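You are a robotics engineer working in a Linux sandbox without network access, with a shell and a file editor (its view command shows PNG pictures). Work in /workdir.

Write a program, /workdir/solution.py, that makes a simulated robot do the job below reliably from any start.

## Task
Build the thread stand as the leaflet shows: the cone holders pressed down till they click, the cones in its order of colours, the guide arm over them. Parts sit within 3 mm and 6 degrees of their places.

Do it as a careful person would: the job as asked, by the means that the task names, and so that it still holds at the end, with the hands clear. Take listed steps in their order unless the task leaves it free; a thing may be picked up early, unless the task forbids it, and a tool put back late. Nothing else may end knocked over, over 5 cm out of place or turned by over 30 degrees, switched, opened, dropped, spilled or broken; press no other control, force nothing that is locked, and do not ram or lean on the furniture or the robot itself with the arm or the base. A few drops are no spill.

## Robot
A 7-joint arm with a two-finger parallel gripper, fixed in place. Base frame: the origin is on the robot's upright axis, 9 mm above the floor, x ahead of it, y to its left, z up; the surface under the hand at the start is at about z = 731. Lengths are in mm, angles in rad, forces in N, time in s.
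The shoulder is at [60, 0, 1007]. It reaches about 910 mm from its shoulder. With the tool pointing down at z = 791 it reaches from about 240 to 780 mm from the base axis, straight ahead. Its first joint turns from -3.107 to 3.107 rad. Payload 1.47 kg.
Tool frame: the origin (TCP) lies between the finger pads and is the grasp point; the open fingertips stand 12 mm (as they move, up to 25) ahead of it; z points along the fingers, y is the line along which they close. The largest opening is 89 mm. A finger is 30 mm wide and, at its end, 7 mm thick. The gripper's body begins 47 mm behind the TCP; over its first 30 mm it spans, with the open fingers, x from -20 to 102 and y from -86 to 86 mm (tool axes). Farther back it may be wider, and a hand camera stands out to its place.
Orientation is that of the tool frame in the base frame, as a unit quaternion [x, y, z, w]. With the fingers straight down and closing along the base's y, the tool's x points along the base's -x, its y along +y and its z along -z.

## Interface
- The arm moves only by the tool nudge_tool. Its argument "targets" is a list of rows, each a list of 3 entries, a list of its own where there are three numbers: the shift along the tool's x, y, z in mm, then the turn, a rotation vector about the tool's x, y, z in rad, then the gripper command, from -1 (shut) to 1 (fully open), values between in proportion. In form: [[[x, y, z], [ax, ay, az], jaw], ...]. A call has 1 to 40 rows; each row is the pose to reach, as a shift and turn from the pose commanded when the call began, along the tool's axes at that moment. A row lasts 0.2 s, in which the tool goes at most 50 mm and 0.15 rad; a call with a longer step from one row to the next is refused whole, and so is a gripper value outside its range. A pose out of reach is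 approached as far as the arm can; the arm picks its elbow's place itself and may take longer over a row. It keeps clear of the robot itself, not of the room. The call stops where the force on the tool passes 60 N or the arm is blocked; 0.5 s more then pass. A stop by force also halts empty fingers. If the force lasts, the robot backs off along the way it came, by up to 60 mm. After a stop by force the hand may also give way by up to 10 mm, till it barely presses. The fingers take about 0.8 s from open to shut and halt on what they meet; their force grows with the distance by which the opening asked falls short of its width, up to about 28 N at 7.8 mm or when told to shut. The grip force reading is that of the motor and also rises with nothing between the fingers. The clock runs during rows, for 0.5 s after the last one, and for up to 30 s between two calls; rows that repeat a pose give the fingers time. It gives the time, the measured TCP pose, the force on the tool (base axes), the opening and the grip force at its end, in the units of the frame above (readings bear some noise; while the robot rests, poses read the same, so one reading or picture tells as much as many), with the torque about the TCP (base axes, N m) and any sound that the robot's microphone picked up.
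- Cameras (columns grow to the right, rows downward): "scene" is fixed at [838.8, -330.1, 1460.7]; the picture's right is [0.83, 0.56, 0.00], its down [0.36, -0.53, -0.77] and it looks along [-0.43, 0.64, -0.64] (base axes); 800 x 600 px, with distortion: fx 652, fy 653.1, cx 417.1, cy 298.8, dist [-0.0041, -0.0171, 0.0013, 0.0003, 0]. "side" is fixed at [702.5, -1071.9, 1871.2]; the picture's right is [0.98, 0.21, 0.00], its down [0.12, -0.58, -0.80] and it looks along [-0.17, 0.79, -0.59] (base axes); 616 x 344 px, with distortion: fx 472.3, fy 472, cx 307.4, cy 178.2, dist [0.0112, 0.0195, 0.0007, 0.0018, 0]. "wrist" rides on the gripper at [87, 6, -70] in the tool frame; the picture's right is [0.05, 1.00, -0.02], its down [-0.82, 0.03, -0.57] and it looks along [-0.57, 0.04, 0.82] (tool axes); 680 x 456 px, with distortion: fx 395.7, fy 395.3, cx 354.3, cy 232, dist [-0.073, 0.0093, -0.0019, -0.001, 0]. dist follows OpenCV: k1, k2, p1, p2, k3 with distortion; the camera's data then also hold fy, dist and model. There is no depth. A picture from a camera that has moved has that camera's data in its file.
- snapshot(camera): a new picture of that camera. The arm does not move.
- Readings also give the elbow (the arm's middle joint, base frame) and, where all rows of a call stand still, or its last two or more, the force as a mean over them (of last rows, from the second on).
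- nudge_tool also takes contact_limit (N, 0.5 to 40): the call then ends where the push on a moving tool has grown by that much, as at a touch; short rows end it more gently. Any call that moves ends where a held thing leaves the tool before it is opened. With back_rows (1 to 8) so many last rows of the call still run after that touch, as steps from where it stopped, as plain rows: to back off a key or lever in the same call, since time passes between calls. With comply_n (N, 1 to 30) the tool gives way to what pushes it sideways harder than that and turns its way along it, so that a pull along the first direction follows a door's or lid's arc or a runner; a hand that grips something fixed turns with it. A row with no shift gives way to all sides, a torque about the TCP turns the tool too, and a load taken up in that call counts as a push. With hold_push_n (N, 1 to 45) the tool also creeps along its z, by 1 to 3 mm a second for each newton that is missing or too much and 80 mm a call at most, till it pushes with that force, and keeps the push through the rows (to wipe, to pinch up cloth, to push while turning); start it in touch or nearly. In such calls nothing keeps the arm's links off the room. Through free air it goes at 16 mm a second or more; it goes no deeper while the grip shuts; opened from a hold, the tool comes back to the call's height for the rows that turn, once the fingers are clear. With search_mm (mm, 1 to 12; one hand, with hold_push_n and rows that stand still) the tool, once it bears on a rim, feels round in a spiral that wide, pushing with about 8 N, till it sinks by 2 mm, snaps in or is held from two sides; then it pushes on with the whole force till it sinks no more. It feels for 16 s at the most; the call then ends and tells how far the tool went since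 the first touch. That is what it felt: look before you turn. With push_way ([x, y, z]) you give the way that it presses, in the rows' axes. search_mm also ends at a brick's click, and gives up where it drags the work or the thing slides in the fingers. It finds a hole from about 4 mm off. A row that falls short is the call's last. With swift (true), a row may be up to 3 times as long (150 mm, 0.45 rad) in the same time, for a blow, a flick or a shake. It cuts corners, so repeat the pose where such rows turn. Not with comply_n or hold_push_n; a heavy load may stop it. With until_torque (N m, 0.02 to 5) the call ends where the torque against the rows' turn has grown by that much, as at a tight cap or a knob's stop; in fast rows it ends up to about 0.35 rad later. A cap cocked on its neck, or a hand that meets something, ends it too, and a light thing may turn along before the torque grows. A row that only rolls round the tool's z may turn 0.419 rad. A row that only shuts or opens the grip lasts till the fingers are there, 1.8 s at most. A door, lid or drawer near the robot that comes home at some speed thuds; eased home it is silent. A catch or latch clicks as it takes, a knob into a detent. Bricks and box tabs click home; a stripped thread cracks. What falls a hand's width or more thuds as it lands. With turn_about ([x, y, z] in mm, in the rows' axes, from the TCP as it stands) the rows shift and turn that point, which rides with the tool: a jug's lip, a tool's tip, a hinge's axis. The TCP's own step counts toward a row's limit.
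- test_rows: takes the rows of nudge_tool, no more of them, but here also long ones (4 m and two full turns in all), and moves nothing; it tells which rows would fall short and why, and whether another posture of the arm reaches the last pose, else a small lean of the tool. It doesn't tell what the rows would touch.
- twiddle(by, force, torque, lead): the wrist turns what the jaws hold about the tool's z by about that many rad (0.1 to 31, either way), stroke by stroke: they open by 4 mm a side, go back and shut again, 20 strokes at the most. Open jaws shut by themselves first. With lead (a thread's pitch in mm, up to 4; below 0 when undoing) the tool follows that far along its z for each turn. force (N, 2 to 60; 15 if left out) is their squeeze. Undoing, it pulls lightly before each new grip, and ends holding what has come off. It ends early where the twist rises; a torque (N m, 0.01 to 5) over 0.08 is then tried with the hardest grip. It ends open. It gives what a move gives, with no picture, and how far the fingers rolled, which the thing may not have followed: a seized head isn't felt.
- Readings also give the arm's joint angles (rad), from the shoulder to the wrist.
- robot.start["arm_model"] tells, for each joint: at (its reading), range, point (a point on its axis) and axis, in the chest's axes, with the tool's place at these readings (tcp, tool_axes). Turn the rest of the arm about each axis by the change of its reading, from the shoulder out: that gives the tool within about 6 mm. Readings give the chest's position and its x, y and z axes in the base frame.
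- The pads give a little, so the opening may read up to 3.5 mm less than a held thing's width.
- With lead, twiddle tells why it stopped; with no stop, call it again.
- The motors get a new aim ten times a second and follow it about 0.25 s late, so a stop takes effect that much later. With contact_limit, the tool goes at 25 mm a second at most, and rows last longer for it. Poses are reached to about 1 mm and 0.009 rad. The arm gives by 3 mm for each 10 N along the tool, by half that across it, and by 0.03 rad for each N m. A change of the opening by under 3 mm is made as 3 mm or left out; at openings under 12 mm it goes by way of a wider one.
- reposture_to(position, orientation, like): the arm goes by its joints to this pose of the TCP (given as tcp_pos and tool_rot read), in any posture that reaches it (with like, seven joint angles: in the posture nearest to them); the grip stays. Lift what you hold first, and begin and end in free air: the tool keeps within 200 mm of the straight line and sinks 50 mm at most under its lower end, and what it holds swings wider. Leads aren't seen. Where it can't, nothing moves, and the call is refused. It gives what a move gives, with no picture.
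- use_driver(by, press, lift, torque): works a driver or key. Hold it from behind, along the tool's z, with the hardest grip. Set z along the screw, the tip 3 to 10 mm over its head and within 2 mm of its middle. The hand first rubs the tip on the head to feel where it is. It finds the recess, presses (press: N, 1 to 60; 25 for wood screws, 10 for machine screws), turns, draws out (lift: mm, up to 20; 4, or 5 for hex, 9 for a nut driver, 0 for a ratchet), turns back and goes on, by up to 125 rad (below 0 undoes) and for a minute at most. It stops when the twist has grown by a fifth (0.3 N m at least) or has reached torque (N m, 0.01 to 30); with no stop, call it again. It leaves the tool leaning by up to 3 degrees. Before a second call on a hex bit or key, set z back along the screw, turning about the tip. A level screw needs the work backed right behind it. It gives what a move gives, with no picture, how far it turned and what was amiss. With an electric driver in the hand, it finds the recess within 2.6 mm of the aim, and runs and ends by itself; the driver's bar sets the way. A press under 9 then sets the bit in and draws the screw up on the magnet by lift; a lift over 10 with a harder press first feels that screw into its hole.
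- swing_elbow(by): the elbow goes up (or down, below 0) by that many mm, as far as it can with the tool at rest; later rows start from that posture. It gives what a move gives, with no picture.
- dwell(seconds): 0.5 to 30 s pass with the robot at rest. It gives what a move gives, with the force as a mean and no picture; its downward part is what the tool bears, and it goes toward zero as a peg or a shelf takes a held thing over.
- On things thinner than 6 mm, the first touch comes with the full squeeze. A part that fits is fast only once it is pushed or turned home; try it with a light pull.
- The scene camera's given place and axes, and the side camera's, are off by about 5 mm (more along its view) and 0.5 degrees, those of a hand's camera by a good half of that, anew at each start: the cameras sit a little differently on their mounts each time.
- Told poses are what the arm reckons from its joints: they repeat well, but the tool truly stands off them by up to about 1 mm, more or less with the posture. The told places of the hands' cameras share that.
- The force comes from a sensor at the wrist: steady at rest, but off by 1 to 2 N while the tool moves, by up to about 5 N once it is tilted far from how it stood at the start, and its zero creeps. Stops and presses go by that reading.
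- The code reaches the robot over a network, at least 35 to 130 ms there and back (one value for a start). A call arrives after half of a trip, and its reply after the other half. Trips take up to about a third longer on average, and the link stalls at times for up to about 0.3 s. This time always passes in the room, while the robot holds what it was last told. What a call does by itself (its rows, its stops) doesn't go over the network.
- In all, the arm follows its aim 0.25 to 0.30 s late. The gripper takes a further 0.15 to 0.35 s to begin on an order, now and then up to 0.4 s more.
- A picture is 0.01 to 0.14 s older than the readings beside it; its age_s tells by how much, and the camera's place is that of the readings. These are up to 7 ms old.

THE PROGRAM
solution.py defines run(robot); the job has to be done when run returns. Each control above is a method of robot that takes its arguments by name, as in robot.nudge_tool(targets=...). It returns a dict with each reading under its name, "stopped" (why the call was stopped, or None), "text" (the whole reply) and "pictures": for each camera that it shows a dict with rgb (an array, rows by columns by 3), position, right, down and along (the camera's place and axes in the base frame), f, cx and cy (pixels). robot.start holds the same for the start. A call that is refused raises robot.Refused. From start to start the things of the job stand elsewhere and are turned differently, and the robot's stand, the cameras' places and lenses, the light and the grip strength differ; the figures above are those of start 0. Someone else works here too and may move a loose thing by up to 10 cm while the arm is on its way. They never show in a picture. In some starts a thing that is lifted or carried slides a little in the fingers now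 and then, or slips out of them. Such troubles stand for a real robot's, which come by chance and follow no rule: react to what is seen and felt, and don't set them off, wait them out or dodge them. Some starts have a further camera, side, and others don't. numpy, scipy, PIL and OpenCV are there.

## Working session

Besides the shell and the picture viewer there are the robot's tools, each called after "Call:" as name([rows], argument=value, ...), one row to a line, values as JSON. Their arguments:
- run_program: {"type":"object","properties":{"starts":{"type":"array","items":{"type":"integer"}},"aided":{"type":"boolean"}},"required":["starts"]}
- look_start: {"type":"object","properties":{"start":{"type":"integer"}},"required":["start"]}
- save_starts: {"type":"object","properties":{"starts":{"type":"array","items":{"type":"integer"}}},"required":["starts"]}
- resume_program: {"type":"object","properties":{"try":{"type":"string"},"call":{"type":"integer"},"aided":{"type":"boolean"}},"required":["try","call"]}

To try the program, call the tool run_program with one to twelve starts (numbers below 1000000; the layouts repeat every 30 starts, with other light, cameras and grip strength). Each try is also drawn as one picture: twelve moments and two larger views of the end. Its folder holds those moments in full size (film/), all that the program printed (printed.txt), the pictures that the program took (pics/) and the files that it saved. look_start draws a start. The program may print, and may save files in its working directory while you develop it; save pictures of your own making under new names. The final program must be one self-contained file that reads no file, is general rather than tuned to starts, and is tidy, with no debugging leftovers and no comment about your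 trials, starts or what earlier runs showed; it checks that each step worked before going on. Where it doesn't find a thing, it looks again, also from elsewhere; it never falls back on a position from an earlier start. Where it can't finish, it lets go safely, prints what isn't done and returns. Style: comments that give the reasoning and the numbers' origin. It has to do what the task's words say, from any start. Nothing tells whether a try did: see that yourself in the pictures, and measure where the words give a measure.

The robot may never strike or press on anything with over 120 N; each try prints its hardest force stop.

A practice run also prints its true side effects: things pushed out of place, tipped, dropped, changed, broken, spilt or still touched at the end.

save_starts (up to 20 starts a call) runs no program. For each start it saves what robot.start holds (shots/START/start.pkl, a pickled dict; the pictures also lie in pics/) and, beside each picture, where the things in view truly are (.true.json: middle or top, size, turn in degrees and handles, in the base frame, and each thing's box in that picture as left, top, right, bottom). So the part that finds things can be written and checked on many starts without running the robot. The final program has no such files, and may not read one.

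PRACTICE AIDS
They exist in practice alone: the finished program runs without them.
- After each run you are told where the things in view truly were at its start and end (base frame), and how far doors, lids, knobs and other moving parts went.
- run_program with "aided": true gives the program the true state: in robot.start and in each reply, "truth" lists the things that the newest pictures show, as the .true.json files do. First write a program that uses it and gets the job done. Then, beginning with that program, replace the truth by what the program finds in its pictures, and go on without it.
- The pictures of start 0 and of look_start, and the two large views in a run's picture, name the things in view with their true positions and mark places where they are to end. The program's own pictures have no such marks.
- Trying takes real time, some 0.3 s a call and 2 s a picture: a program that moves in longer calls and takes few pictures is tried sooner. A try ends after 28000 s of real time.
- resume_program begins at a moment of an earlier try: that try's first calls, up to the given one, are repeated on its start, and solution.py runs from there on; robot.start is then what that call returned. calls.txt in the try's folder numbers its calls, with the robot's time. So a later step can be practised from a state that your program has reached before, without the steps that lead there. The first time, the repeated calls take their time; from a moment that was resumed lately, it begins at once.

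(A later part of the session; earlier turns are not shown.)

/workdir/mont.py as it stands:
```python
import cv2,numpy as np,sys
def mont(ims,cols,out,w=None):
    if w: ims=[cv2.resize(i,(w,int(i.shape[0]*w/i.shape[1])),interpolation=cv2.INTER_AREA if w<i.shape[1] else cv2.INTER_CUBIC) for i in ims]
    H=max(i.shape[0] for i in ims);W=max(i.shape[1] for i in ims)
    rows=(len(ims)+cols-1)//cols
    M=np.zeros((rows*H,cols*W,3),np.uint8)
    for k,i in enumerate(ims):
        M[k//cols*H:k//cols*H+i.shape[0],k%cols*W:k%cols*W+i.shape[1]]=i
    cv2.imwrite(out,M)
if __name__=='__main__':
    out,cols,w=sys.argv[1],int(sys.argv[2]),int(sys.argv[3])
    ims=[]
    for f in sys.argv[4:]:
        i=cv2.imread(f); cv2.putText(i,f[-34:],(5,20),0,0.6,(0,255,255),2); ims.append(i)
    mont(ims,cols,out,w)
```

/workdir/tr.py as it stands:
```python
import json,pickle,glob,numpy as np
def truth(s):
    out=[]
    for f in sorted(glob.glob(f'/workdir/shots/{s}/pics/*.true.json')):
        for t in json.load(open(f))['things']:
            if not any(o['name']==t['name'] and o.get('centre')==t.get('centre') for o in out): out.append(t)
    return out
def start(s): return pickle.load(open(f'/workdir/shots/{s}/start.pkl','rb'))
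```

```bash
cd /workdir; cat src/80_job.py
```

```text
# ---------------------------------------------------------------- the job

class Job:
    def __init__(self, robot):
        self.arm, self.scene, self.plan, self.tint = Arm(robot), None, None, None
        self.searches = 0       # each search looks from other places than the one before
        # The scene camera is aimed at the work; the task gives the bench's height to about 1 cm.
        camera = robot.start["pictures"]["scene"]
        eye, along = np.array(camera["position"]), np.array(camera["along"])
        self.middle = eye + along * (740 - eye[2]) / along[2]

    # ---- looking

    def look(self):
        view = self.arm.look()
        view.paint = paints(view, self.tint)
        return view

    def travel(self, goal, least_height=OVER_ALL):
        # A load goes slower, so that it isn't thrown far should it slip.
        step = 28.0 if self.scene.held else 45.0
        self.arm.glide(self.plan.route(goal, least_height, step), step)
        self.arm.raise_elbow()

    def lift_clear(self):
        """Straight up from among the things on the bench, as far as the joints allow."""
        with contextlib.suppress(Short):
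            self.arm.glide([self.plan.raised(self.arm.aim.shifted(35 * UP), OVER_ALL)], 30)

    def rise(self):
        """Up to where the joints may swing the hand freely, well above the mast."""
        if self.scene:
            self.travel(self.plan.raised(self.arm.aim, 370))
        else:
            self.arm.shift(max(0, self.middle[2] + 390 - self.arm.aim.p[2]) * UP)

    def untwist(self):
        """Bring the arm back to its plain posture if strong leans have turned it out of it.
        Where the joints find no way there, they try again with the wrist straighter."""
        arm = self.arm
        for radius, lean in ((450, 0), (520, 0.6), (470, 0.3), (520, 0.9), (450, 0)):
            if not arm.twisted():
                return
            with contextlib.suppress(Short):
                self.rise()
            azimuth, z = arm.azimuth(arm.tool.p), max(arm.tool.p[2], self.scene.floor + 420)
            with contextlib.suppress(Short):
                arm.repose(Pose(arm.place(radius, azimuth, z), hand_axes(azimuth, lean)))

    def overview(self, round_=0):
        """Five pictures that cover the bench; each round takes them from other places."""
        arm, views = self.arm, []
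        self.rise()
        for offset in np.linspace(-0.9, 0.9, 5):
            azimuth = arm.azimuth(self.middle) + offset + (0, 0.22, -0.22)[round_ % 3]
            radius = 420 + 100 * offset ** 2 + (0, 90, -50)[round_ % 3]
            # A lean of 0.55 rad points the camera nearly straight down.
            arm.repose(Pose(arm.place(radius, azimuth, self.middle[2] + 540),
                            hand_axes(azimuth, 0.55)))
            views.append(arm.look())
        self.tint = bench_tint(views, self.middle)
        for view in views:
            view.paint = paints(view, self.tint)
        return views

    def survey(self):
        """Find the base, the leaflet and the parts, and calibrate the camera on the base."""
        views = []
        for round_ in range(3):
            views += self.overview(round_)
            top = find_top(views, self.middle)
            base = find_base(views, self.middle[2], lambda point: within(top, point) > 0)
            if base is None:
                continue
            self.scene = scene = Scene(top, base)
            self.plan = Planner(self.arm, scene)
            scene.leaflet = find_leaflet(views, base.pose([0, 260, 0]), base.pose.yaw)
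            scene.take_stock(views, calibrated=False)
            if scene.leaflet and not any(map(scene.lacking, COUNT)):
                break
        if not self.scene or not self.scene.leaflet or self.scene.lacking("mast"):
            raise Trouble("the pictures don't show the base, the leaflet and the mast")
        # The far pictures tell the base's size from its distance.
        far = [v for v in views if v.inside(v.project(scene.base.corners())).mean() > 0.7]
        self.calibrate(far)
        for view in views:
            view.remount(self.arm.mount)
        scene.take_stock(views, calibrated=True)
        [REC(v, b) for v in views for b in scene.bodies()]

    def calibrate(self, far):
        """Look at the base from four sides, and from more till one fit suits the pictures."""
        arm, scene, close = self.arm, self.scene, []
        for spin, lean, height in ((0, 0.45, 230), (1.5, 0.15, 200), (0, 0, 160), (-1.5, 0.15, 200),
                                   (1.0, 0.3, 300), (-1.0, 0.3, 300), (0.4, 0.2, 320), (0, 0.5, 330)):
            goal = Pose(scene.base.pose([0, 20, height]),
                        hand_axes(scene.base.pose.yaw + np.pi / 2 + spin, lean))
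            if arm.reaches(goal) and arm.room(goal, WIDE_OPEN, scene.obstacles(), scene.floor) > 25:
                self.travel(goal)
                close.append(self.look())
                if len(close) >= 4:
                    scene.base = calibrate(scene.base, close + far, arm.mount)
                    LOG("CALIB", scene.base.pose.p, scene.base.scale, np.array([support(scene.base, [v]) for v in close]), self.arm.mount)
                    if support(scene.base, close) > 0.55:
                        return
        if support(scene.base, close) < 0.4:
            raise Trouble("the pictures of the base don't agree")

    def read_order(self):
        """The cones' order on the leaflet, which has to read the same from two places."""
        leaflet, readings = self.scene.leaflet, []
        heading = leaflet.pose.yaw + np.pi / 2
        for aside, back, height in ((0, 250, 400), (-90, 220, 370), (-150, 200, 340),
                                    (60, 280, 420), (-60, 180, 330)):
            place = leaflet.pose([aside, 0, 0]) - back * level(heading) + height * UP
            self.travel(self.plan.raised(Pose(place, hand_axes(heading, 1.1)), 0))
            view = self.look()
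            page = find_leaflet([view], leaflet.pose.p, leaflet.pose.yaw, coarse=False) or leaflet
            readings.append(read_leaflet(view, page))
            LOG("ORDER", readings[-1]); REC(view, page)
            if readings[-1] and readings.count(readings[-1]) == 2:
                return readings[-1]
        if sum(r is not None for r in readings) == 1:
            return next(filter(None, readings))
        raise Trouble("the cones' order can't be read from the leaflet")

    def views_of(self, point):
        """Pictures of the place from three sides."""
        arm, scene, views = self.arm, self.scene, []
        self.untwist()
        self.searches += 1
        radius = np.clip(arm.radius(point) - 30, 350, 660)
        for side in range(3):
            out, aside, _ = 95 * level(2 * np.pi / 3 * side + self.searches)
            azimuth = arm.azimuth(point) + aside / radius
            goal = Pose(arm.place(radius + out, azimuth, scene.floor + 330),
                        hand_axes(azimuth, 0.5 - out / 400))
            while arm.room(goal, WIDE_OPEN, scene.obstacles(), scene.floor, scene.held) < 30:
                goal = goal.shifted(20 * UP)
            self.travel(self.plan.raised(goal, 0))
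            views.append(self.look())
        return views

    def update(self, views, point):
        """Find anew all that has moved or lacks; what fell, fell from this point."""
        scene = self.scene
        scene.find_stand(views)
        scene.forget_gone(views)
        for kind in [kind for kind in COUNT for _ in range(scene.lacking(kind))]:
            if kind == "mast":
                scene.add_mast(views, dropped_at=point)
                part = (scene.of_kind("mast") or [None])[0]  # LOG
            else:
                part = find_anew(views, scene.model(kind), scene.on_bench, scene.bodies())
                scene.loose += [part] if part else []
            LOG("ANEW", kind, part and (part.middle(), part.pose.tilt)); [REC(v, part) for v in views]

    def seek(self, kind, point):
        """Look for a part round this place, then all over the bench."""
        self.update(self.views_of(point), point)
        if self.scene.lacking(kind):
            self.update(self.overview(self.searches), point)

    # ---- taking and letting go

    def choose(self, kind, slot):
        """The part that is best to take, its goals, and whether they are its seat."""
        scene, plan = self.scene, self.plan
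        parts, goals = scene.of_kind(kind), plan.seat_goals(kind, slot)
        # What has fallen on the stand is in the way of the others.
        on_stand = [part for part in parts if scene.base.distance(part.corners()).min() < 15
                    and not scene.stands(part)]
        in_seat = [part for part in on_stand if norm((part.middle() - goals[0].p)[:2]) < 55]
        for choice in filter(None, [in_seat] if in_seat else [on_stand, parts]):
            ways = [(plan.grasp(part, goals).cost, part, goals) for part in choice]
            for part in choice:
                for detour, stopover in plan.stopovers(part, goals):
                    if min(way[0] for way in ways) > detour:
                        ways.append((detour + plan.grasp(part, stopover).cost, part, stopover))
                    if min(way[0] for way in ways) < AWKWARD:
                        break
            cost, part, next_goals = min(ways, key=lambda way: way[0])
            if cost < np.inf:
                return part, next_goals, next_goals is goals
        any(map(self.draw_out, in_seat or parts))
        scene.loose = [part for part in scene.loose if part.kind != kind]    # to be sought again
        raise Trouble("it lies where the hand can't take it" if parts else "no picture shows it")

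    def draw_out(self, part):
        """Slide a part away from what it lies against. False if the hand can't get at it."""
        arm, way = self.arm, self.plan.rake(part)
        if way:
            self.untwist()
            self.travel(self.plan.raised(way[0].shifted(60 * UP), OVER_ALL))
            way = self.plan.rake(self.scene.sight(part, self.look(), 9))
        if not way:
            return False
        tool, opening, shift = way
        LOG("RAKE", arm.coordinates(tool), shift)
        arm.set_opening(opening)
        self.travel(tool.shifted(25 * UP), 25)
        arm.lower(tool.shifted(-10 * UP), 3, 1.5)
        arm.follow(arm.line(arm.aim, arm.aim.shifted(shift), 3), contact_limit=8)
        arm.shift(40 * UP)
        arm.set_opening(WIDE_OPEN)
        return True

    def pick(self, part, goals):
        """Look at the part from above and again between the fingers, then take it."""
        arm, scene, plan = self.arm, self.scene, self.plan
        top = part.corners()[:, 2].max() - scene.floor
        self.untwist()
        self.travel(plan.raised(plan.grasp(part, goals).tool, max(OVER_ALL, top + 45)))
        view = self.look()
        part = scene.sight(part, view, 9)
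        if scene.forget_gone([view]):
            raise Trouble("the picture shows that something near it has moved")
        cost, tool, opening = plan.grasp(part, goals)
        if cost == np.inf:
            raise Trouble("there is no room for the hand")
        LOG("GRASP", part.kind, arm.coordinates(tool), cost, opening)
        arm.set_opening(opening)
        self.travel(plan.raised(tool, top + 15), top + 15)
        if arm.lower(tool, 6) and arm.tool.p[2] > tool.p[2] + 2:
            scene.loose.remove(part)    # it doesn't lie as was thought, and is to be sought again
            raise Trouble("the fingers met something on their way down")
        view = self.look()
        part = scene.sight(part, view, 4)
        scene.loose.remove(part)
        if scene.stands(part) and part.kind != "mast":
            # Its apparent size here, at a known height, later tells how far it has slid.
            part = refine(part, [view], [2, 2, 0, 0, 0, 0.03 * (part.kind in SYMMETRY), 0.02])
        self.shut_on(part)
        scene.held = plan.in_hand(part, arm.tool)

    def shut_on(self, part):
        arm, width, before = self.arm, grip_width(part), self.arm.force
        arm.grip(0)
        if norm((arm.force - before)[:2]) > 7:      # a loose part slides with under 4 N
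            raise Lost("the fingers have caught something else with it")
        LOG("GRIP", width, arm.opening, arm.reply["grasp_force"])
        # The pads give by 3.5 mm and the foam by up to half its width. A fallen part may be
        # held elsewhere than at its grip point.
        exact = part.kind != "cushion" and self.scene.stands(part)
        if abs(arm.opening - width) > (6 if exact else 0.65 * width):
            raise Lost(f"the fingers closed to {arm.opening:.0f} mm, not on its {width:.0f} mm")

    def let_go(self, clear):
        """Open a little, as neighbours stand close, and rise till the hand is this high."""
        arm = self.arm
        arm.grip(max(grip_width(self.scene.held), arm.opening) + 12)
        self.scene.held = None
        arm.glide([arm.aim.shifted(20 * UP), self.plan.raised(arm.aim.shifted(20 * UP), clear)], 30)
        arm.set_opening(WIDE_OPEN)

    def aim_at(self, goals):
        """The hand's pose for putting the held part down, and how far above that it stops."""
        for spare in (1.0, 0.0):
            setting = self.plan.setting(self.scene.held, goals, self.scene.obstacles(), spare)
            if setting:
                return setting
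        raise Trouble("as it sits in the fingers, the hand has no room to put it down")

    def set_down(self, goals):
        """Put the held part on the bench, by touch, and look at how it came to rest."""
        arm, scene = self.arm, self.scene
        tool, drop = self.aim_at(goals)
        self.travel(tool.shifted(40 * UP), 60)
        with contextlib.suppress(Trouble):
            scene.sight_held(self.look())
            tool, drop = self.aim_at(goals)
        self.travel(tool.shifted(20 * UP), 20)
        arm.lower(tool.shifted((drop or -2) * UP), 3, 2.0)
        self.let_go(OVER_ALL)
        self.update(self.views_of(tool.p), tool.p)

    def put_aside(self):
        """Draw the held part off any pin that it may be on, and put it on the bench."""
        arm, held = self.arm, self.scene.held
        self.lift_clear()
        self.untwist()
        stopovers = self.plan.stopovers(held.moved(arm.tool @ held.pose))
        self.set_down([goal for _, goals in stopovers for goal in goals])

    def put_below(self):
        """The last resort: lower the held part onto whatever is under it."""
        self.arm.lower(self.arm.aim.at_height(self.scene.floor), 3)
        self.let_go(OVER_ALL)

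    # ---- putting a part in its place

    def line_up(self, slot):
        """Hold the part over its pin or hole, and measure both in one picture."""
        arm, scene, kind = self.arm, self.scene, self.scene.held.kind
        for attempt in range(4):
            tool, drop = self.aim_at(self.plan.seat_goals(kind, slot))
            over = tool.shifted((scene.stroke(kind) + 22) * UP)
            if scene.held.shape is SHAPES["mast"]:
                # Its foot's near edge is to show against the middle of the socket's hole.
                mouth = scene.base.world([0, SOCKET_Y, SOCKET_TOP])
                sight, ahead = (over @ arm.lens).p - mouth, np.cross(UP, tool.R[:, 1])
                over = over.shifted((22 * sight @ ahead / sight[2] - MAST_HALF) * ahead)
            self.travel(over, 60)
            view = self.look()
            if not scene.sight_stand(view, scene.sight_held(view)) and attempt == 0:
                self.update(self.views_of(scene.base.pose.p), scene.base.pose.p)
                continue
            tool, drop = self.aim_at(self.plan.seat_goals(kind, slot))
            # If it has swung far, the hand has to lean differently and looks again from there.
            if norm(turn_of(tool.R @ arm.aim.R.T)) < 0.15:
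                return tool, drop
        raise Trouble("it can't be lined up with the stand")

    def thread(self, slot):
        """Bring the held part 10 mm onto its pin or into its hole. Gives the setting's plan."""
        arm, kind = self.arm, self.scene.held.kind
        stroke = self.scene.stroke(kind)
        # The chamfers take up 2 mm, so further tries go round the measured place at 2.5 mm.
        offsets = [0 * UP] + [2.5 * level(a * np.pi / 3) for a in (0, 3, 1, 4, 2, 5)]
        if kind == "mast":
            offsets += [x * level(0) for x in (5, -5, 8, -8)]    # the way in which it could swing
        for offset in offsets:
            tool, drop = self.line_up(slot)
            tool = tool.shifted(about_z(bearing(np.cross(UP, tool.R[:, 1]))) @ offset)
            if kind == "cushion":
                tool = tool.shifted(self.feel_depth(tool.shifted(stroke * UP)))
                if self.ease_on(tool.shifted(stroke * UP)):
                    return tool, drop
            else:
                arm.glide([tool.shifted((stroke + 12) * UP), tool.shifted((stroke + 5) * UP)])
                # A chamfer needs up to 10 N to push the arm aside.
                arm.lower(tool.shifted((stroke - 10) * UP), 10, 1.5)
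                if arm.tool.p[2] < tool.p[2] + stroke - 5:
                    return tool, drop
            LOG("RIM", arm.tool.p[2] - tool.p[2] - stroke, offset)
            arm.shift(15 * UP)
        raise Trouble("it bears on something instead of sliding on")

    def feel_depth(self, tip):
        """How far the pose is off in which a cushion should meet the tip of its pin.

        A squeezed cushion's size doesn't tell its distance from the camera, so the error lies
        along the line of sight. Its height shows when the pin touches beside the hole.
        """
        arm = self.arm
        beside = tip.shifted(10 * np.cross(UP, tip.R[:, 1]))
        arm.glide([beside.shifted(12 * UP), beside.shifted(6 * UP)])
        arm.lower(beside.shifted(-4 * UP), 1.5, 0.7)
        early = arm.tool.p[2] - tip.p[2]
        if early < -2.5:
            early = 0       # nothing slides upwards: it has given way to the touch
        sight = (tip @ arm.lens).p - (tip @ self.scene.held.pose).p
        error = early * sight / sight[2]
        LOG("FEEL", early, arm.force)
        arm.glide([arm.aim.shifted(4 * UP)])
        arm.settle(tip.shifted(error + 4 * UP))
        return error

    def ease_on(self, tip):
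        """Get a cushion over its pin, from the pose in which it meets the tip; True if it went.

        Squeezed, its hole is too narrow, and out of a light grip it creeps in a few seconds. So
        the grip eases only here, as the pin takes over.
        """
        arm, scene = self.arm, self.scene
        pin_top = (tip @ scene.held.pose).p[2]
        arm.lower(tip, 4, 1.0)
        LOG("TIP", arm.tool.p - tip.p)
        arm.set_opening(grip_width(scene.held) - 5)
        for depth in (5, 10, 16):
            # Foam that springs back loses touch with the pads for a moment.
            with contextlib.suppress(Lost):
                arm.lower(tip.shifted(-depth * UP), 12, 1.0)
        with contextlib.suppress(Trouble):     # if it isn't in the fingers, it has slid down
            if scene.sight_held(self.look()).pose.p[2] > pin_top - 4:
                self.shut_on(scene.held)
                return False
        return True

    def press_till_click(self, home):
        """Aim deeper and deeper; the arm's give turns that into a push of up to about 55 N."""
        arm = self.arm
        for beyond in (4, 8, 12, 16, 20, 24):
            stopped = arm.follow(arm.line(arm.aim, home.shifted(-beyond * UP), 1.2))
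            LOG("PRESS", beyond, arm.tool.p - home.p, arm.force, arm.heard)
            if stopped or self.clicked():
                break
        arm.follow([arm.aim.at_height(arm.tool.p[2])])

    def clicked(self):
        return "snap" in self.arm.heard or "click" in self.arm.heard

    def insert(self, slot):
        arm, scene, kind = self.arm, self.scene, self.scene.held.kind
        leans = self.aim_at(self.plan.seat_goals(kind, slot))[0].R[2, 2] > -0.85
        if leans:       # then the camera sees little of the stand, so that is measured first
            self.face_seat(kind, slot)
            self.look_at_seat(kind, slot)
        tool, drop = self.thread(slot)
        if drop or kind == "cushion":
            with contextlib.suppress(Lost):     # the pin guides it from here on
                arm.lower(tool.shifted(drop * UP), 12)
        elif kind == "holder":
            # Its catch begins to bear 13 mm above the seat.
            arm.lower(tool.shifted(16 * UP), 15)
            self.press_till_click(tool)
        else:
            arm.lower(tool.shifted(8 * UP), 15)
            arm.lower(tool.shifted(-10 * UP), 12, 1.2)
            if arm.tool.p[2] > tool.p[2] + 12:
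                raise Trouble("it jams above its seat")
        LOG("OVER SEAT", arm.tool.p - tool.p, drop)
        top = scene.seat(kind, slot).p[2] + HEIGHT[kind] * scene.base.scale - scene.floor
        self.let_go(max(top + 30, OVER_ALL))
        if tool.R[2, 2] > -0.85:
            self.face_seat(kind, slot)

    def press_from_above(self, kind, slot, height):
        """Push down a part that sits too high, with the fingertips on either side of its pin."""
        arm, seat = self.arm, self.scene.seat(kind, slot)
        gap = {"mast": 0, "guide": 0, "holder": 14, "dish": 48}.get(kind, 18)
        top = seat.p + HEIGHT[kind] * self.scene.base.scale * UP
        home = Pose(top + tip_ahead(gap) * UP, hand_axes(seat.yaw + np.pi / 2))
        self.untwist()
        self.travel(self.plan.raised(home.shifted((height + 25) * UP), OVER_ALL))
        arm.grip(gap)
        arm.lower(home.shifted((height + 3) * UP), 10)
        if kind == "holder":
            self.press_till_click(home)
        else:
            arm.lower(home.shifted(-5 * UP), 15, 1.2)
        arm.glide([self.plan.raised(home.shifted(40 * UP), OVER_ALL)], 30)
        arm.grip(WIDE_OPEN)

    def face_seat(self, kind, slot):
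        """Go to where the camera has a plain view of the seat."""
        seat = self.scene.seat(kind, slot)
        place = seat.p + (HEIGHT[kind] * self.scene.base.scale + 70) * UP
        goal = self.plan.raised(Pose(place, hand_axes(seat.yaw + np.pi / 2, 0.1)), OVER_ALL)
        for _ in range(2):      # the wrist may also turn over on the way
            self.untwist()
            self.travel(goal)

    def look_at_seat(self, kind, slot):
        """A picture in which the stand has been measured, if need be after a search for it."""
        scene = self.scene
        for _ in range(2):
            view = self.look()
            part = (scene.held.moved(view.tool @ scene.held.pose) if scene.held else
                    Body(kind, scene.seat(kind, slot), scene.base.scale))
            if scene.sight_stand(view, part):
                return view
            scene.find_stand(self.views_of(scene.base.pose.p))
            self.face_seat(kind, slot)
        return self.look()

    def is_seated(self, kind, slot):
        """Whether the part is seen in its place, if need be after pressing it down."""
        scene = self.scene
        for attempt in range(3):
            view = self.look_at_seat(kind, slot)
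            height = scene.height_over_seat(kind, slot, view)
            if height is None:
                return False
            if height < 3 and (kind != "holder" or self.clicked()):
                scene.add_built(kind, slot, view)
                return True
            if attempt < 2:
                self.press_from_above(kind, slot, height)
        raise Stuck(f"it stays {height:.0f} mm above its seat" if height >= 3 else
                    "no click was heard")

    def recover(self, kind, slot, trouble):
        """Get the hand free and empty, and find out where things are now."""
        arm, scene = self.arm, self.scene
        where = arm.tool.p
        if isinstance(trouble, Lost) or not arm.holds():
            scene.held = None
        if scene.held:
            self.put_aside()
            return False
        arm.grip(max(arm.opening, grip_width(scene.model(kind)) + 12))
        self.lift_clear()
        arm.set_opening(WIDE_OPEN)
        if norm((where - scene.seat(kind, slot).p)[:2]) < 40:
            self.face_seat(kind, slot)
            if self.is_seated(kind, slot):
                return True
        self.seek(kind, where)
        return False

    def mount(self, kind, slot):
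        """Put one part in its place, starting over after each mishap."""
        trouble = None
        self.arm.heard = ""
        for _ in range(12):
            try:
                if trouble and self.recover(kind, slot, trouble):
                    return
                trouble = None
                part, goals, direct = self.choose(kind, slot)
                self.pick(part, goals)
                if not direct:
                    self.set_down(goals)
                    continue
                self.insert(slot)
                if self.is_seated(kind, slot):
                    return
                raise Lost("the picture doesn't show it in its place")
            except Trouble as error:
                trouble = error
                print(f"{NAME[kind]}: {trouble}")
        raise Stuck(trouble or "it can't be brought to its seat")

    def withdraw(self):
        """Leave the hand empty, open and well above the bench."""
        arm, scene = self.arm, self.scene
        for put_down in (self.put_aside, self.put_aside, self.put_below):
            with contextlib.suppress(Trouble, arm.robot.Refused):
                if scene and scene.held and arm.holds():
                    put_down()
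        with contextlib.suppress(Trouble, arm.robot.Refused):
            arm.grip(min(arm.opening + 25, WIDE_OPEN))
            self.rise()


def run(robot):
    job = Job(robot)
    slots = (-1, 0, 1)
    steps = [(kind, slot) for kind in ("dish", "cushion", "holder") for slot in slots]
    steps += list(zip(CONES, slots)) + [("mast", 0), ("guide", 0)]
    try:
        job.survey()
        steps[9:12] = zip(job.read_order(), slots)
        while steps:
            LOG("=====", *steps[0])
            job.mount(*steps[0])
            steps.pop(0)
        print("The thread stand is built.")
    except (Trouble, Stuck, robot.Refused) as error:
        print(f"Stopped: {error}. Not mounted: {', '.join(NAME[kind] for kind, _ in steps)}.")
    job.withdraw()
```

```bash
cd /workdir; cat lg.sh; ls runs | tail -12; grep -nE "share|ANEW|anew|PRINT|=====" runs/037_start135/log.txt | tail -70 | cut -c1-200
```

```text
# lg.sh run pattern nlines
grep -n "" runs/$1/log.txt | sed -n "/$2/,\$p" | grep -v "ROUTE\|raise_elbow\|repose<\| miss " | sed 's/  */ /g; s/ q3 [-0-9.]*//; s/<[a-z_<]* \[/ [/' | cut -c1-${4:-150} | head -$3
035_start0
036_start0
037_start131
037_start132
037_start133
037_start134
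037_start135
037_start136
037_start137
037_start138
037_start139
037_start140
598:   anew fit_level 0.609 [643.61 -99.1  789.56] 3.142 0.212 True
599:   anew fit_level 0.372 [ 665.01 -109.49  789.56] 3.142 0.282 True
600:   anew fit_level 0.361 [676.53 -66.27 759.55] 1.671 0.219 True
601:ANEW navy (array([661.86, -92.57, 789.56]), 0.0)
606:   share navy [0.08628216646410171]
607:PRINT rust cone: the picture shows that something near it has moved
620:   share rust [0.5933664410684503, 0.6380076822020129, 0.6391197678733007]
621:   anew fit_level 0.879 [662.03 -92.51 789.56] 0.0 0.798 True
622:   anew fit_level 0.777 [662.05 -92.5  789.56] 0.0 0.799 True
623:   anew fit_level 0.768 [662.04 -92.49 789.56] 0.0 0.799 True
624:   anew fit_level 0.749 [689.89 -78.12 759.55] 1.671 0.352 True
625:   anew fit_level 0.649 [668.01 -73.83 759.55] 1.671 0.235 True
626:   anew fit_level 0.646 [646.37 -99.58 789.56] 3.142 0.286 True
627:   anew fit_level 0.574 [ 661.26 -109.68  789.56] 3.142 0.243 True
628:   anew fit_level 0.421 [696.56 -83.55 759.55] 1.671 0.315 True
629:   anew fit_level 0.413 [ 645.1  -101.99  789.56] 3.142 0.269 True
630:ANEW navy (array([662.04, -92.49, 789.56]), 0.0)
635:   share navy [0.08574691893592717]
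636:PRINT rust cone: the picture shows that something near it has moved
648:   anew fit_level 0.88 [662.05 -92.55 789.56] 0.0 0.808 True
649:   anew fit_level 0.854 [662.04 -92.55 789.56] 0.0 0.808 True
650:   anew fit_level 0.783 [685.15 -66.28 759.55] 1.671 0.284 True
651:   anew fit_level 0.706 [662.05 -92.54 789.56] 0.0 0.808 True
652:   anew fit_level 0.664 [ 655.2  -109.1   789.56] 3.142 0.256 True
653:   anew fit_level 0.653 [696.13 -83.44 759.55] 1.671 0.335 True
654:   anew fit_level 0.6 [643.55 -97.76 789.56] 3.142 0.22 True
655:   anew fit_level 0.403 [ 665.05 -110.88  789.56] 3.142 0.29 True
656:   anew fit_level 0.386 [667.12 -63.42 759.55] 1.671 0.175 True
657:ANEW navy (array([662.05, -92.55, 789.56]), 0.0)
662:   share navy [0.09565475926254735]
663:PRINT rust cone: the picture shows that something near it has moved
676:   share rust [0.6391828214533896, 0.639909267002434, 0.5909951505760698]
677:   anew fit_level 0.874 [661.98 -92.5  789.56] 0.0 0.793 True
678:   anew fit_level 0.747 [661.96 -92.5  789.56] 0.0 0.793 True
679:   anew fit_level 0.746 [689.51 -79.82 759.55] 1.671 0.377 True
680:   anew fit_level 0.65 [ 646.72 -103.51  789.56] 3.142 0.307 True
681:   anew fit_level 0.649 [661.97 -92.5  789.56] 0.0 0.793 True
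682:   anew fit_level 0.56 [669.03 -71.6  759.55] 1.671 0.241 True
683:   anew fit_level 0.494 [ 668.14 -114.66  789.56] 3.142 0.18 True
684:   anew fit_level 0.393 [689.13 -80.26 759.55] 1.671 0.378 True
685:   anew fit_level 0.387 [ 626.13 -107.31  789.56] 3.142 0.247 True
686:ANEW navy (array([661.98, -92.5 , 789.56]), 0.0)
691:   share navy [0.09077455199627961]
692:PRINT rust cone: the picture shows that something near it has moved
704:   anew fit_level 0.882 [662.01 -92.5  789.56] 0.0 0.822 True
705:   anew fit_level 0.845 [661.99 -92.5  789.56] 0.0 0.823 True
706:   anew fit_level 0.77 [685.5  -66.47 759.55] 1.671 0.297 True
707:   anew fit_level 0.732 [662.01 -92.5  789.56] 0.0 0.821 True
708:   anew fit_level 0.665 [ 655.34 -106.19  789.56] 3.142 0.286 True
709:   anew fit_level 0.643 [689.77 -82.66 759.55] 1.671 0.331 True
710:   anew fit_level 0.589 [639.93 -97.68 789.56] 3.142 0.21 True
711:   anew fit_level 0.44 [ 665.41 -112.01  789.56] 3.142 0.262 True
712:   anew fit_level 0.418 [669.14 -50.23 759.55] 1.671 0.18 True
713:ANEW navy (array([661.99, -92.5 , 789.56]), 0.0)
718:   share navy [0.09788580270327508]
719:PRINT rust cone: the picture shows that something near it has moved
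732:   share rust [0.639387767943152, 0.5987373960868315, 0.6360846720349129]
733:   anew fit_level 0.88 [661.91 -92.71 789.56] 0.0 0.796 True
734:   anew fit_level 0.735 [689.04 -80.96 759.55] 1.671 0.387 True
735:   anew fit_level 0.727 [661.91 -92.72 789.56] 0.0 0.796 True
736:   anew fit_level 0.645 [ 628.61 -103.19  789.56] 3.142 0.281 True
737:   anew fit_level 0.501 [661.91 -92.71 789.56] 0.0 0.796 True
738:   anew fit_level 0.439 [668.82 -75.09 759.55] 1.671 0.244 True
739:   anew fit_level 0.386 [ 683.22 -136.71  789.56] 3.142 0.212 True
740:   anew fit_level 0.365 [688.97 -80.79 759.55] 1.671 0.391 True
741:   anew fit_level 0.365 [ 628.7  -103.85  789.56] 3.142 0.286 True
742:ANEW navy (array([661.91, -92.72, 789.56]), 0.0)
747:   share navy [0.08219544796324814]
748:PRINT rust cone: the picture shows that something near it has moved
749:PRINT Stopped: the picture shows that something near it has moved. Not mounted: rust cone, navy cone, mast, guide arm.
```

```bash
cd /workdir; cat src/60_scene.py
```

```text
# The least shares of its edges and of its paint that a part shows when it is in its place. A white
# holder has faint edges; mast and arm, which may lean, find many by chance.
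SHOWS = {"dish": (0.6, 0.65), "cushion": (0.53, 0.85), "holder": (0.4, 0.4), "mast": (0.62, 0),
         "guide": (0.62, 0.2), **dict.fromkeys(CONES, (0.5, 0.4))}


class Scene:
    """What is known of the bench: the stand, the loose parts, and the part in the hand."""

    def __init__(self, top, base):
        self.top, self.base, self.leaflet = top, base, None
        # The top's tint fades towards its corners, so parts are sought in the rectangle round it.
        self.bounds = cv2.boxPoints(cv2.minAreaRect(top))
        self.loose = []
        self.built = []      # posed in the stand's frame
        self.held = None     # posed in the tool's frame

    @property
    def floor(self):
        return self.base.pose.p[2]

    def model(self, kind):
        return Body(kind, Pose([0, 0, self.floor]), self.base.scale)

    def bodies(self, *but):
        built = [b.moved(self.base.pose @ b.pose) for b in self.built if b not in but]
        return [b for b in (self.base, self.leaflet, *self.loose, *built) if b and b not in but]

    def obstacles(self, *but):
        return np.vstack([b.world(np.vstack(b.shape.skin)) for b in self.bodies(*but)])

    def on_bench(self, point):
        return within(self.bounds, point) > -10

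    def of_kind(self, kind):
        return [b for b in self.loose if b.kind == kind]

    def lacking(self, kind):
        return COUNT[kind] - sum(b.kind == kind for b in (*self.loose, *self.built, self.held) if b)

    def replace(self, old, new):
        self.loose[self.loose.index(old)] = new
        return new

    def stands(self, part):
        """Whether the part stands upright, on the bench or, the mast, in its rest."""
        return part.pose.tilt < 0.06 and part.pose.p[2] < self.floor + 2 + 10 * (part.kind == "mast")

    def add_mast(self, views, dropped_at=None, allowance=0.0):
        """Find the mast: standing by its rest, or, given where it was last, anywhere. The wider
        the search, the better other edges fit by chance, and the more support a find needs."""
        model, others = self.model("mast"), self.bodies()
        places = [(need, rest.pose, reach) for rest in self.of_kind("rest")
                  for need, reach in ((0.35, 44), (0.5, 130))]
        finds = []
        if dropped_at is not None:
            places.append((0.5, Pose(dropped_at).at_height(self.floor), 90))
            # The bench's own edge is long and straight too.
            finds.append((0.55, find_fallen_mast(views, model, lambda p: within(self.bounds, p) > 25,
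                                                 others)))
        finds += [(need, find_standing_mast(views, model.moved(at), reach, others))
                  for need, at, reach in places]
        margin, mast = max(((support(m, views, others) - need, m) for need, m in finds if m),
                           key=lambda find: find[0], default=(-1, None))
        if margin + allowance > 0:
            top = mast.world(HEIGHT["mast"] * UP)
            # It fell on its foot and toppled away from there.
            if not self.stands(mast) and norm(top - dropped_at) < norm(mast.pose.p - dropped_at):
                mast = mast.moved(Pose(top, mast.pose.R @ turn([np.pi, 0, 0])))
            self.loose.append(mast)

    def take_stock(self, views, calibrated):
        """Find the upright parts by their colour and, once the camera is calibrated, confirm them
        by their edges. Of two kinds with one paint the larger comes first."""
        self.loose = []
        for kind in ("gold", "rust", "guide", "rest", "navy", "cushion", "dish", "holder"):
            for score, part in gather(views, self.model(kind), self.on_bench, self.bodies())[:8]:
                if not self.lacking(kind):
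                    break
                if calibrated:
                    showing = [v for v in views if v.inside(v.project(part.middle()))]
                    others = in_the_way(part, showing, self.bodies())
                    part = fit_level(part, showing, others)
                    LOG("MEASURE", kind, part.middle(), score, support(part, showing, others))
                    score = (score + 2 * support(part, showing, others)) / 3
                if score > 0.47:
                    self.loose.append(part)
            if kind == "rest":
                self.add_mast(views, allowance=0.0 if calibrated else 0.1)

    def forget_gone(self, views):
        """Forget the parts whose place these pictures show to be empty, and give them."""
        gone = []
        for part in self.loose:
            shares = [colour_share(part, view, self.bodies(part))
                      for view in views if part.kind in PAINT]
            if any(s is not None and s < 0.6 for s in shares): LOG("   share", part.kind, shares)
            if max((s for s in shares if s is not None), default=1) < 0.2:
                gone.append(part)
        if any(b.kind == "rest" for b in gone):
            gone += filter(self.stands, self.of_kind("mast"))
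        self.loose = [b for b in self.loose if b not in gone]
        return gone

    def sight(self, part, view, shift):
        """Measure the part afresh near its known place; forget it if it is no longer there."""
        others = in_the_way(part, [view], self.bodies(part))
        if self.stands(part):
            seen = track(part, view, others, shift, 0.12 * (part.kind in SYMMETRY))
        else:
            seen = refine(track(part, view, others, shift, 0.12), [view],
                          [2, 2, 1, 0.03, 0.03, 0.05, 0], others)
        share = colour_share(seen, view, others) if part.kind in PAINT else None
        LOG("SIGHT", part.kind, seen.pose.p, seen.pose.p - part.pose.p, "yaw", np.degrees(seen.pose.yaw), "tilt", seen.pose.tilt, "sup", support(seen, [view], others), "col", share); REC(view, seen)
        # From close by, a millimetre's error in height already changes its apparent size.
        fit = support(refine(seen, [view], [1, 1, 0, 0, 0, 0, 0.02], others), [view], others)
        if part.kind == "dish" and abs(seen.pose.R[2, 2]) > 0.7:
            over = turned_over(seen)
            # An upright dish shows all the edges of an upturned one, and its inner rim too.
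            if support(over, [view], others) > max(fit + (0.2 if over.pose.tilt > 1.6 else -0.2), 0.5):
                self.replace(part, over)
                raise Trouble("from close by it shows its other face")
        if fit < 0.35 or share is not None and share < 0.2:
            self.loose.remove(part)
            raise Trouble(f"the picture doesn't show the {NAME[part.kind]} as it was thought to lie")
        return self.replace(part, seen)

    def sight_held(self, view):
        """Measure how the part sits in the fingers, where it may have slid and swung."""
        if view.opening < 5:
            raise Lost("the fingers are empty")
        body, across = self.held.moved(view.tool @ self.held.pose), view.tool.R[:, 1]
        axes, swings = np.column_stack([np.cross(across, UP), across, UP]), span(0.36, 0.06)
        if body.kind == "cushion":
            body.shape = squashed(SHAPES["cushion"], view.opening / grip_width(body))
        if body.shape is SHAPES["fallen mast"]:
            return self.hold(swung_by_taper(body, view), view.tool)
        hangs = body.kind == "mast"
        if hangs:
            swings = [0]        # its sides show no swing; its foot does
        turns, trials = [turn(a * across) for a in swings], []
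        for sideways, loose in (([0], 0.3), (span(12, 1.5), 3)):
            shifts = lattice(sideways, [0], span(15, 1.5)) @ axes.T
            slack = [loose, 1, 3, 0.003 + swings[-1] / 20, swings[-1] / 4, 0.02 * (body.kind in SYMMETRY), 0]
            trials += [refine(b, [view], slack, axes=axes, reaches=(8, 5, 3, 2)) for b in
                       [body] + scan(body, [view], turns, shifts, (), grip_point(body), 2.0, 3)]

        def merit(trial):
            """Few edges show between the fingers, and a wrong pose may fit them. So a fit has to
            be the better, the more it differs from a plain slide downwards."""
            sideways, _, up = (grip_point(trial) - grip_point(body)) @ axes
            swing = norm(turn_of(trial.pose.R @ body.pose.R.T))
            odd = 0.05 * abs(sideways) + max(0.05 * up, -(0.03 if hangs else 0.01) * up) + 1.5 * swing
            shown = min(1, len(trial.edges_in(view)) / (0.85 * len(body.edges_in(view)) + 1))
            return shown * support(trial, [view]) - min(odd, 0.25)

        seen = max(trials, key=merit)
        if hangs:
            seen = swung_to_foot(seen, view)
        pose = view.tool.inverse() @ seen.pose; LOG("HELD", pose.p, (grip_point(seen) - grip_point(body)) @ axes * -1, np.degrees(turn_of(pose.R @ self.held.pose.R.T)), support(seen, [view]), support(trials[0], [view])); REC(view, seen)
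        share = colour_share(seen, view) if body.kind == "cushion" else None
        if support(seen, [view]) < 0.4 and not hangs or share is not None and share < 0.4:
            raise Trouble("the picture doesn't show it sitting in the fingers as it was taken")
        return self.hold(seen, view.tool)

    def hold(self, part, tool):
        self.held = part.moved(tool.inverse() @ part.pose)
        return part

    def stand(self):
        """The base with what is on its pins, as one body."""
        shape = SHAPES["base"]
        for part in self.built[:12]:
            shape = shape.joined(part.shape, part.pose.p / part.scale)
        return Body("base", self.base.pose, self.base.scale, shape)

    def sight_stand(self, view, *in_front):
        """Measure the stand afresh, and the mast's lean in it. False if it isn't where it was."""
        others = [*in_front, *self.bodies(self.base, *self.built[:12])]
        if len(self.base.edges_in(view, others)) < 60 or view.tool.R[2, 2] > -0.5:
            return True         # a hand that leans far sees too little of it to measure
        stand = track(self.stand(), view, others, 4.5, 0.02)
        if support(stand, [view], others) < 0.5:
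            shoved = track(self.stand(), view, others, 18, 0.06)
            stand = unless_beaten(stand, shoved, [view], others)
        LOG("BASE", stand.pose.p - self.base.pose.p, np.degrees(stand.pose.yaw - self.base.pose.yaw), support(stand, [view], others)); REC(view, stand)
        if support(stand, [view], others) < 0.35:
            return False
        self.base = self.base.moved(stand.pose)
        for mast in self.built[12:13]:
            seen = refine(mast.moved(stand.pose @ mast.pose), [view], [0, 0, 0, 0.004, 0.004, 0, 0],
                          [*in_front, *self.bodies(mast)], reaches=(8, 5, 3, 2))
            LOG("MAST top", stand.own(seen.world([0, 0, 241])), support(seen, [view], in_front)); REC(view, seen)
            mast.pose = stand.pose.inverse() @ seen.pose
        return True

    def find_stand(self, views):
        """Find the stand again, should someone have moved it."""
        views = [v for v in views if v.inside(v.project(self.base.corners())).mean() > 0.5]
        if views and support(self.stand(), views) < 0.5:
            trials = scan(self.base, views, [about_z(a) for a in span(0.6, 0.05)],
                          lattice(span(110, 5), span(110, 5), [0]), blur=4.0, keep=2)
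            trials = [fit_level(self.stand().moved(b.pose), views, ()) for b in trials]
            old = self.base.pose.p  # LOG
            self.base = self.base.moved(unless_beaten(self.stand(), best_of(trials, views), views).pose)
            LOG("STAND MOVED", self.base.pose.p - old)

    def seat(self, kind, slot):
        """The pose that the part is to end in; slot counts the pins from -1 to 1."""
        if kind == "guide":
            mast = next(b for b in self.built if b.kind == "mast")
            place = mast.world([0, 0, HEIGHT["mast"] - CAP_DEPTH])
        else:
            place = self.base.scale * np.array([slot * PIN_PITCH, SOCKET_Y * (kind == "mast"),
                                                SEAT[kind]])
        return self.base.pose @ Pose(place)

    def stroke(self, kind):
        """How far the part slides from where it first meets its pin or hole to its seat."""
        mouth = SOCKET_TOP if kind == "mast" else PIN_TOP
        return self.base.scale * (CAP_DEPTH if kind == "guide" else mouth - SEAT[kind])

    def height_over_seat(self, kind, slot, view):
        """How far above its seat the picture shows the part; None if it isn't on its way there."""
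        part = Body(kind, self.seat(kind, slot), self.base.scale)
        # What it encloses or rests on does not hide it, but a dish's rim hides a cushion's foot.
        others = in_the_way(part, [view], self.bodies())
        heights = np.arange(-4, self.stroke(kind), 1.0)
        shifts, slack = np.outer(heights, UP), [0.4, 0.4, 3, 0.015, 0.015, 0, 0]
        if kind in SYMMETRY:
            # The play in socket and cap lets the mast lean by a degree and the arm droop by three.
            shifts, slack = lattice(span(6, 1.5), span(6, 1.5), heights), [2, 2, 3, .04, .04, .04, 0]
        trials = scan(part, [view], [np.eye(3)], shifts, others)
        seen = best_of([refine(b, [view], slack, others) for b in trials + [part]], [view], others)
        share = colour_share(seen, view) if kind in PAINT else None
        LOG("PLACED", kind, seen.pose.p - part.pose.p, np.degrees(seen.pose.tilt), support(seen, [view], others), share); REC(view, seen)
        edges, paint = SHOWS[kind]
        if support(seen, [view], others) < edges or share is not None and share < paint:
            return None
        return seen.pose.p[2] - part.pose.p[2]

    def add_built(self, kind, slot, view):
        part = Body(kind, self.seat(kind, slot), self.base.scale)
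        if kind == "mast":
            part = track_top(view, part, self.bodies())
            LOG("MAST first", self.base.own(part.world([0, 0, 241])), support(part, [view])); REC(view, part)
        self.built.append(part.moved(self.base.pose.inverse() @ part.pose))
```

```bash
cd /workdir; grep -n "===== rust" runs/037_start135/log.txt; sed -n '/===== rust/,$p' runs/037_start135/log.txt | head -12 | cut -c1-220; grep -n "def colour_share" -A22 src/*.py; grep -n "def paints" -A30 src/*.py
```

```text
437:===== rust 0
===== rust 0
ROUTE 210.0 0 27.378
    462.7 glide<travel<pick<mount [ 518.9 -219.9  913. ] F [ 0.3  0.  -0.5] op 88.9 0.1 q3 -0.3/0.1 1285  
  VIEW 59 pick<mount
SIGHT rust [ 518.85 -219.51  734.76] [-0.06 -0.04  0.  ] yaw 0.0 tilt 0.0 sup 0.88 col 0.687
   share navy [0.09684621426177187]
PRINT rust cone: the picture shows that something near it has moved
    464.1 grip<recover<mount [ 518.9 -220.   913.1] F [ 0.2  0.  -0.4] op 88.9 0.0 q3 -0.3/0.1 1285  
    465.8 glide<lift_clear<recover<mount [ 518.4 -219.6  948.2] F [ 0.2 -0.3 -0.4] op 88.9 0.0 q3 -0.3/0.0 1289  
ROUTE 235.0 0 51.422
    468.9 glide<travel<views_of<seek<rec [ 483.4 -115.7 1064.9] F [-0.5 -1.1  0.3] op 88.9 0.0 q3 -0.1/-0.1 1283  
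  VIEW 60 views_of<seek<recover<mount
src/50_bench.py:69:def colour_share(body, view, others=()):
src/50_bench.py-70-    """How much of the body's visible silhouette has its paint; None if little of it shows."""
src/50_bench.py-71-    if view.inside(view.project(body.corners())).mean() < 0.4:
src/50_bench.py-72-        return None
src/50_bench.py-73-    whole = body.silhouette(view) > 0
src/50_bench.py-74-    shown = whole & (fingers(view.tool, view.opening).silhouette(view) == 0)
src/50_bench.py-75-    for other in others:
src/50_bench.py-76-        if other.hides(body.corners(), view.camera.p, -1.0).any():
src/50_bench.py-77-            shown &= other.silhouette(view) == 0
src/50_bench.py-78-    if shown.sum() <= 0.4 * whole.sum():
src/50_bench.py-79-        return None
src/50_bench.py-80-    return view.paint[PAINT[body.kind]][shown].mean(dtype=float)
src/50_bench.py-81-
src/50_bench.py-82-
src/50_bench.py-83-def calibrate(base, views, mount):
src/50_bench.py-84-    """Fit the base and the camera's mount together to pictures from several sides."""
src/50_bench.py-85-    for depths, shift in ((span(24, 8), 16), (span(4, 4), 6)):
src/50_bench.py-86-        # Each picture is first fitted alone, which tells its edges apart in spite of the mount.
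src/50_bench.py-87-        guides = []
src/50_bench.py-88-        for view in views:
src/50_bench.py-89-            sight = unit(base.middle() - view.camera.p)
src/50_bench.py-90-            trials = [track(base.moved(base.pose.shifted(depth * sight)), view, (), shift, 0.02)
src/50_bench.py-91-                      for depth in depths]
src/30_parts.py:97:def paints(view, tint):
src/30_parts.py-98-    """For each paint a map, 0 to 1, of where it shows.
src/30_parts.py-99-
src/30_parts.py-100-    All is relative to the bench top, which takes out the light and the camera's cast. The
src/30_parts.py-101-    limits lie between the paints' measured ranges.
src/30_parts.py-102-    """
src/30_parts.py-103-    values = tints(view)
src/30_parts.py-104-    off = norm(values[..., :2] - tint)
src/30_parts.py-105-    bench = np.median(values[(off < max(0.04, np.percentile(off, 3)))], axis=0)
src/30_parts.py-106-    red, blue, light = np.moveaxis(values - bench, 2, 0)
src/30_parts.py-107-    cool = blue - red
src/30_parts.py-108-    warm = ramp(-cool, 0.45, 0.85)
src/30_parts.py-109-    yellow = ramp((1 - np.exp(blue)) / np.maximum(np.exp(red) - np.exp(blue), 0.05), 0.40, 0.50)
src/30_parts.py-110-    teal = ramp(-red - 2 * blue, 0.0, 0.12) * ramp(-red, 0.07, 0.16)
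src/30_parts.py-111-    navy = ramp(cool, 0.28, 0.45) * ramp(-light, 0.45, 0.85) * (1 - teal)
src/30_parts.py-112-    # White is less green than the bench; its lit side is lighter, its shaded side yellower.
src/30_parts.py-113-    white = ramp(red + 0.12 * np.maximum(light, 0) - 0.3 * np.minimum(blue, 0), 0.025, 0.055)
src/30_parts.py-114-    white *= ramp(light, -0.9, -0.5) * ramp(cool, -0.5, -0.3) * ramp(-cool, -0.14, -0.06)
src/30_parts.py-115-    maps = {
src/30_parts.py-116-        "black": ramp(-light, 0.35, 0.75) * ramp(-cool, -0.20, -0.10) * ramp(cool, -0.6, -0.35),
src/30_parts.py-117-        "slate": ramp(cool, 0.07, 0.16) * ramp(-light, -0.1, 0.1) * (1 - teal) * (1 - navy / 2),
src/30_parts.py-118-        "teal": teal, "navy": navy, "gold": warm * yellow, "red": warm * (1 - yellow),
src/30_parts.py-119-        "white": white, "bench": 1 - ramp(off, 0.035, 0.07),
src/30_parts.py-120-    }
src/30_parts.py-121-    return {name: value.astype(np.float16) for name, value in maps.items()}
src/30_parts.py-122-
src/30_parts.py-123-
src/30_parts.py-124-def slide_onto(body, view, paint, pad):
src/30_parts.py-125-    """Slide the body over the bench to where its silhouette is fullest of its paint and the
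src/30_parts.py-126-    band round it emptiest. paint is the map padded by pad px. Gives (score, body)."""
src/30_parts.py-127-    pixels = view.project(body.corners())
```

```bash
cd /workdir; python3 off.py 037_start135 "[58,59,60]" 3 680 2>&1 | tail -3
```

```text
(no output)
```

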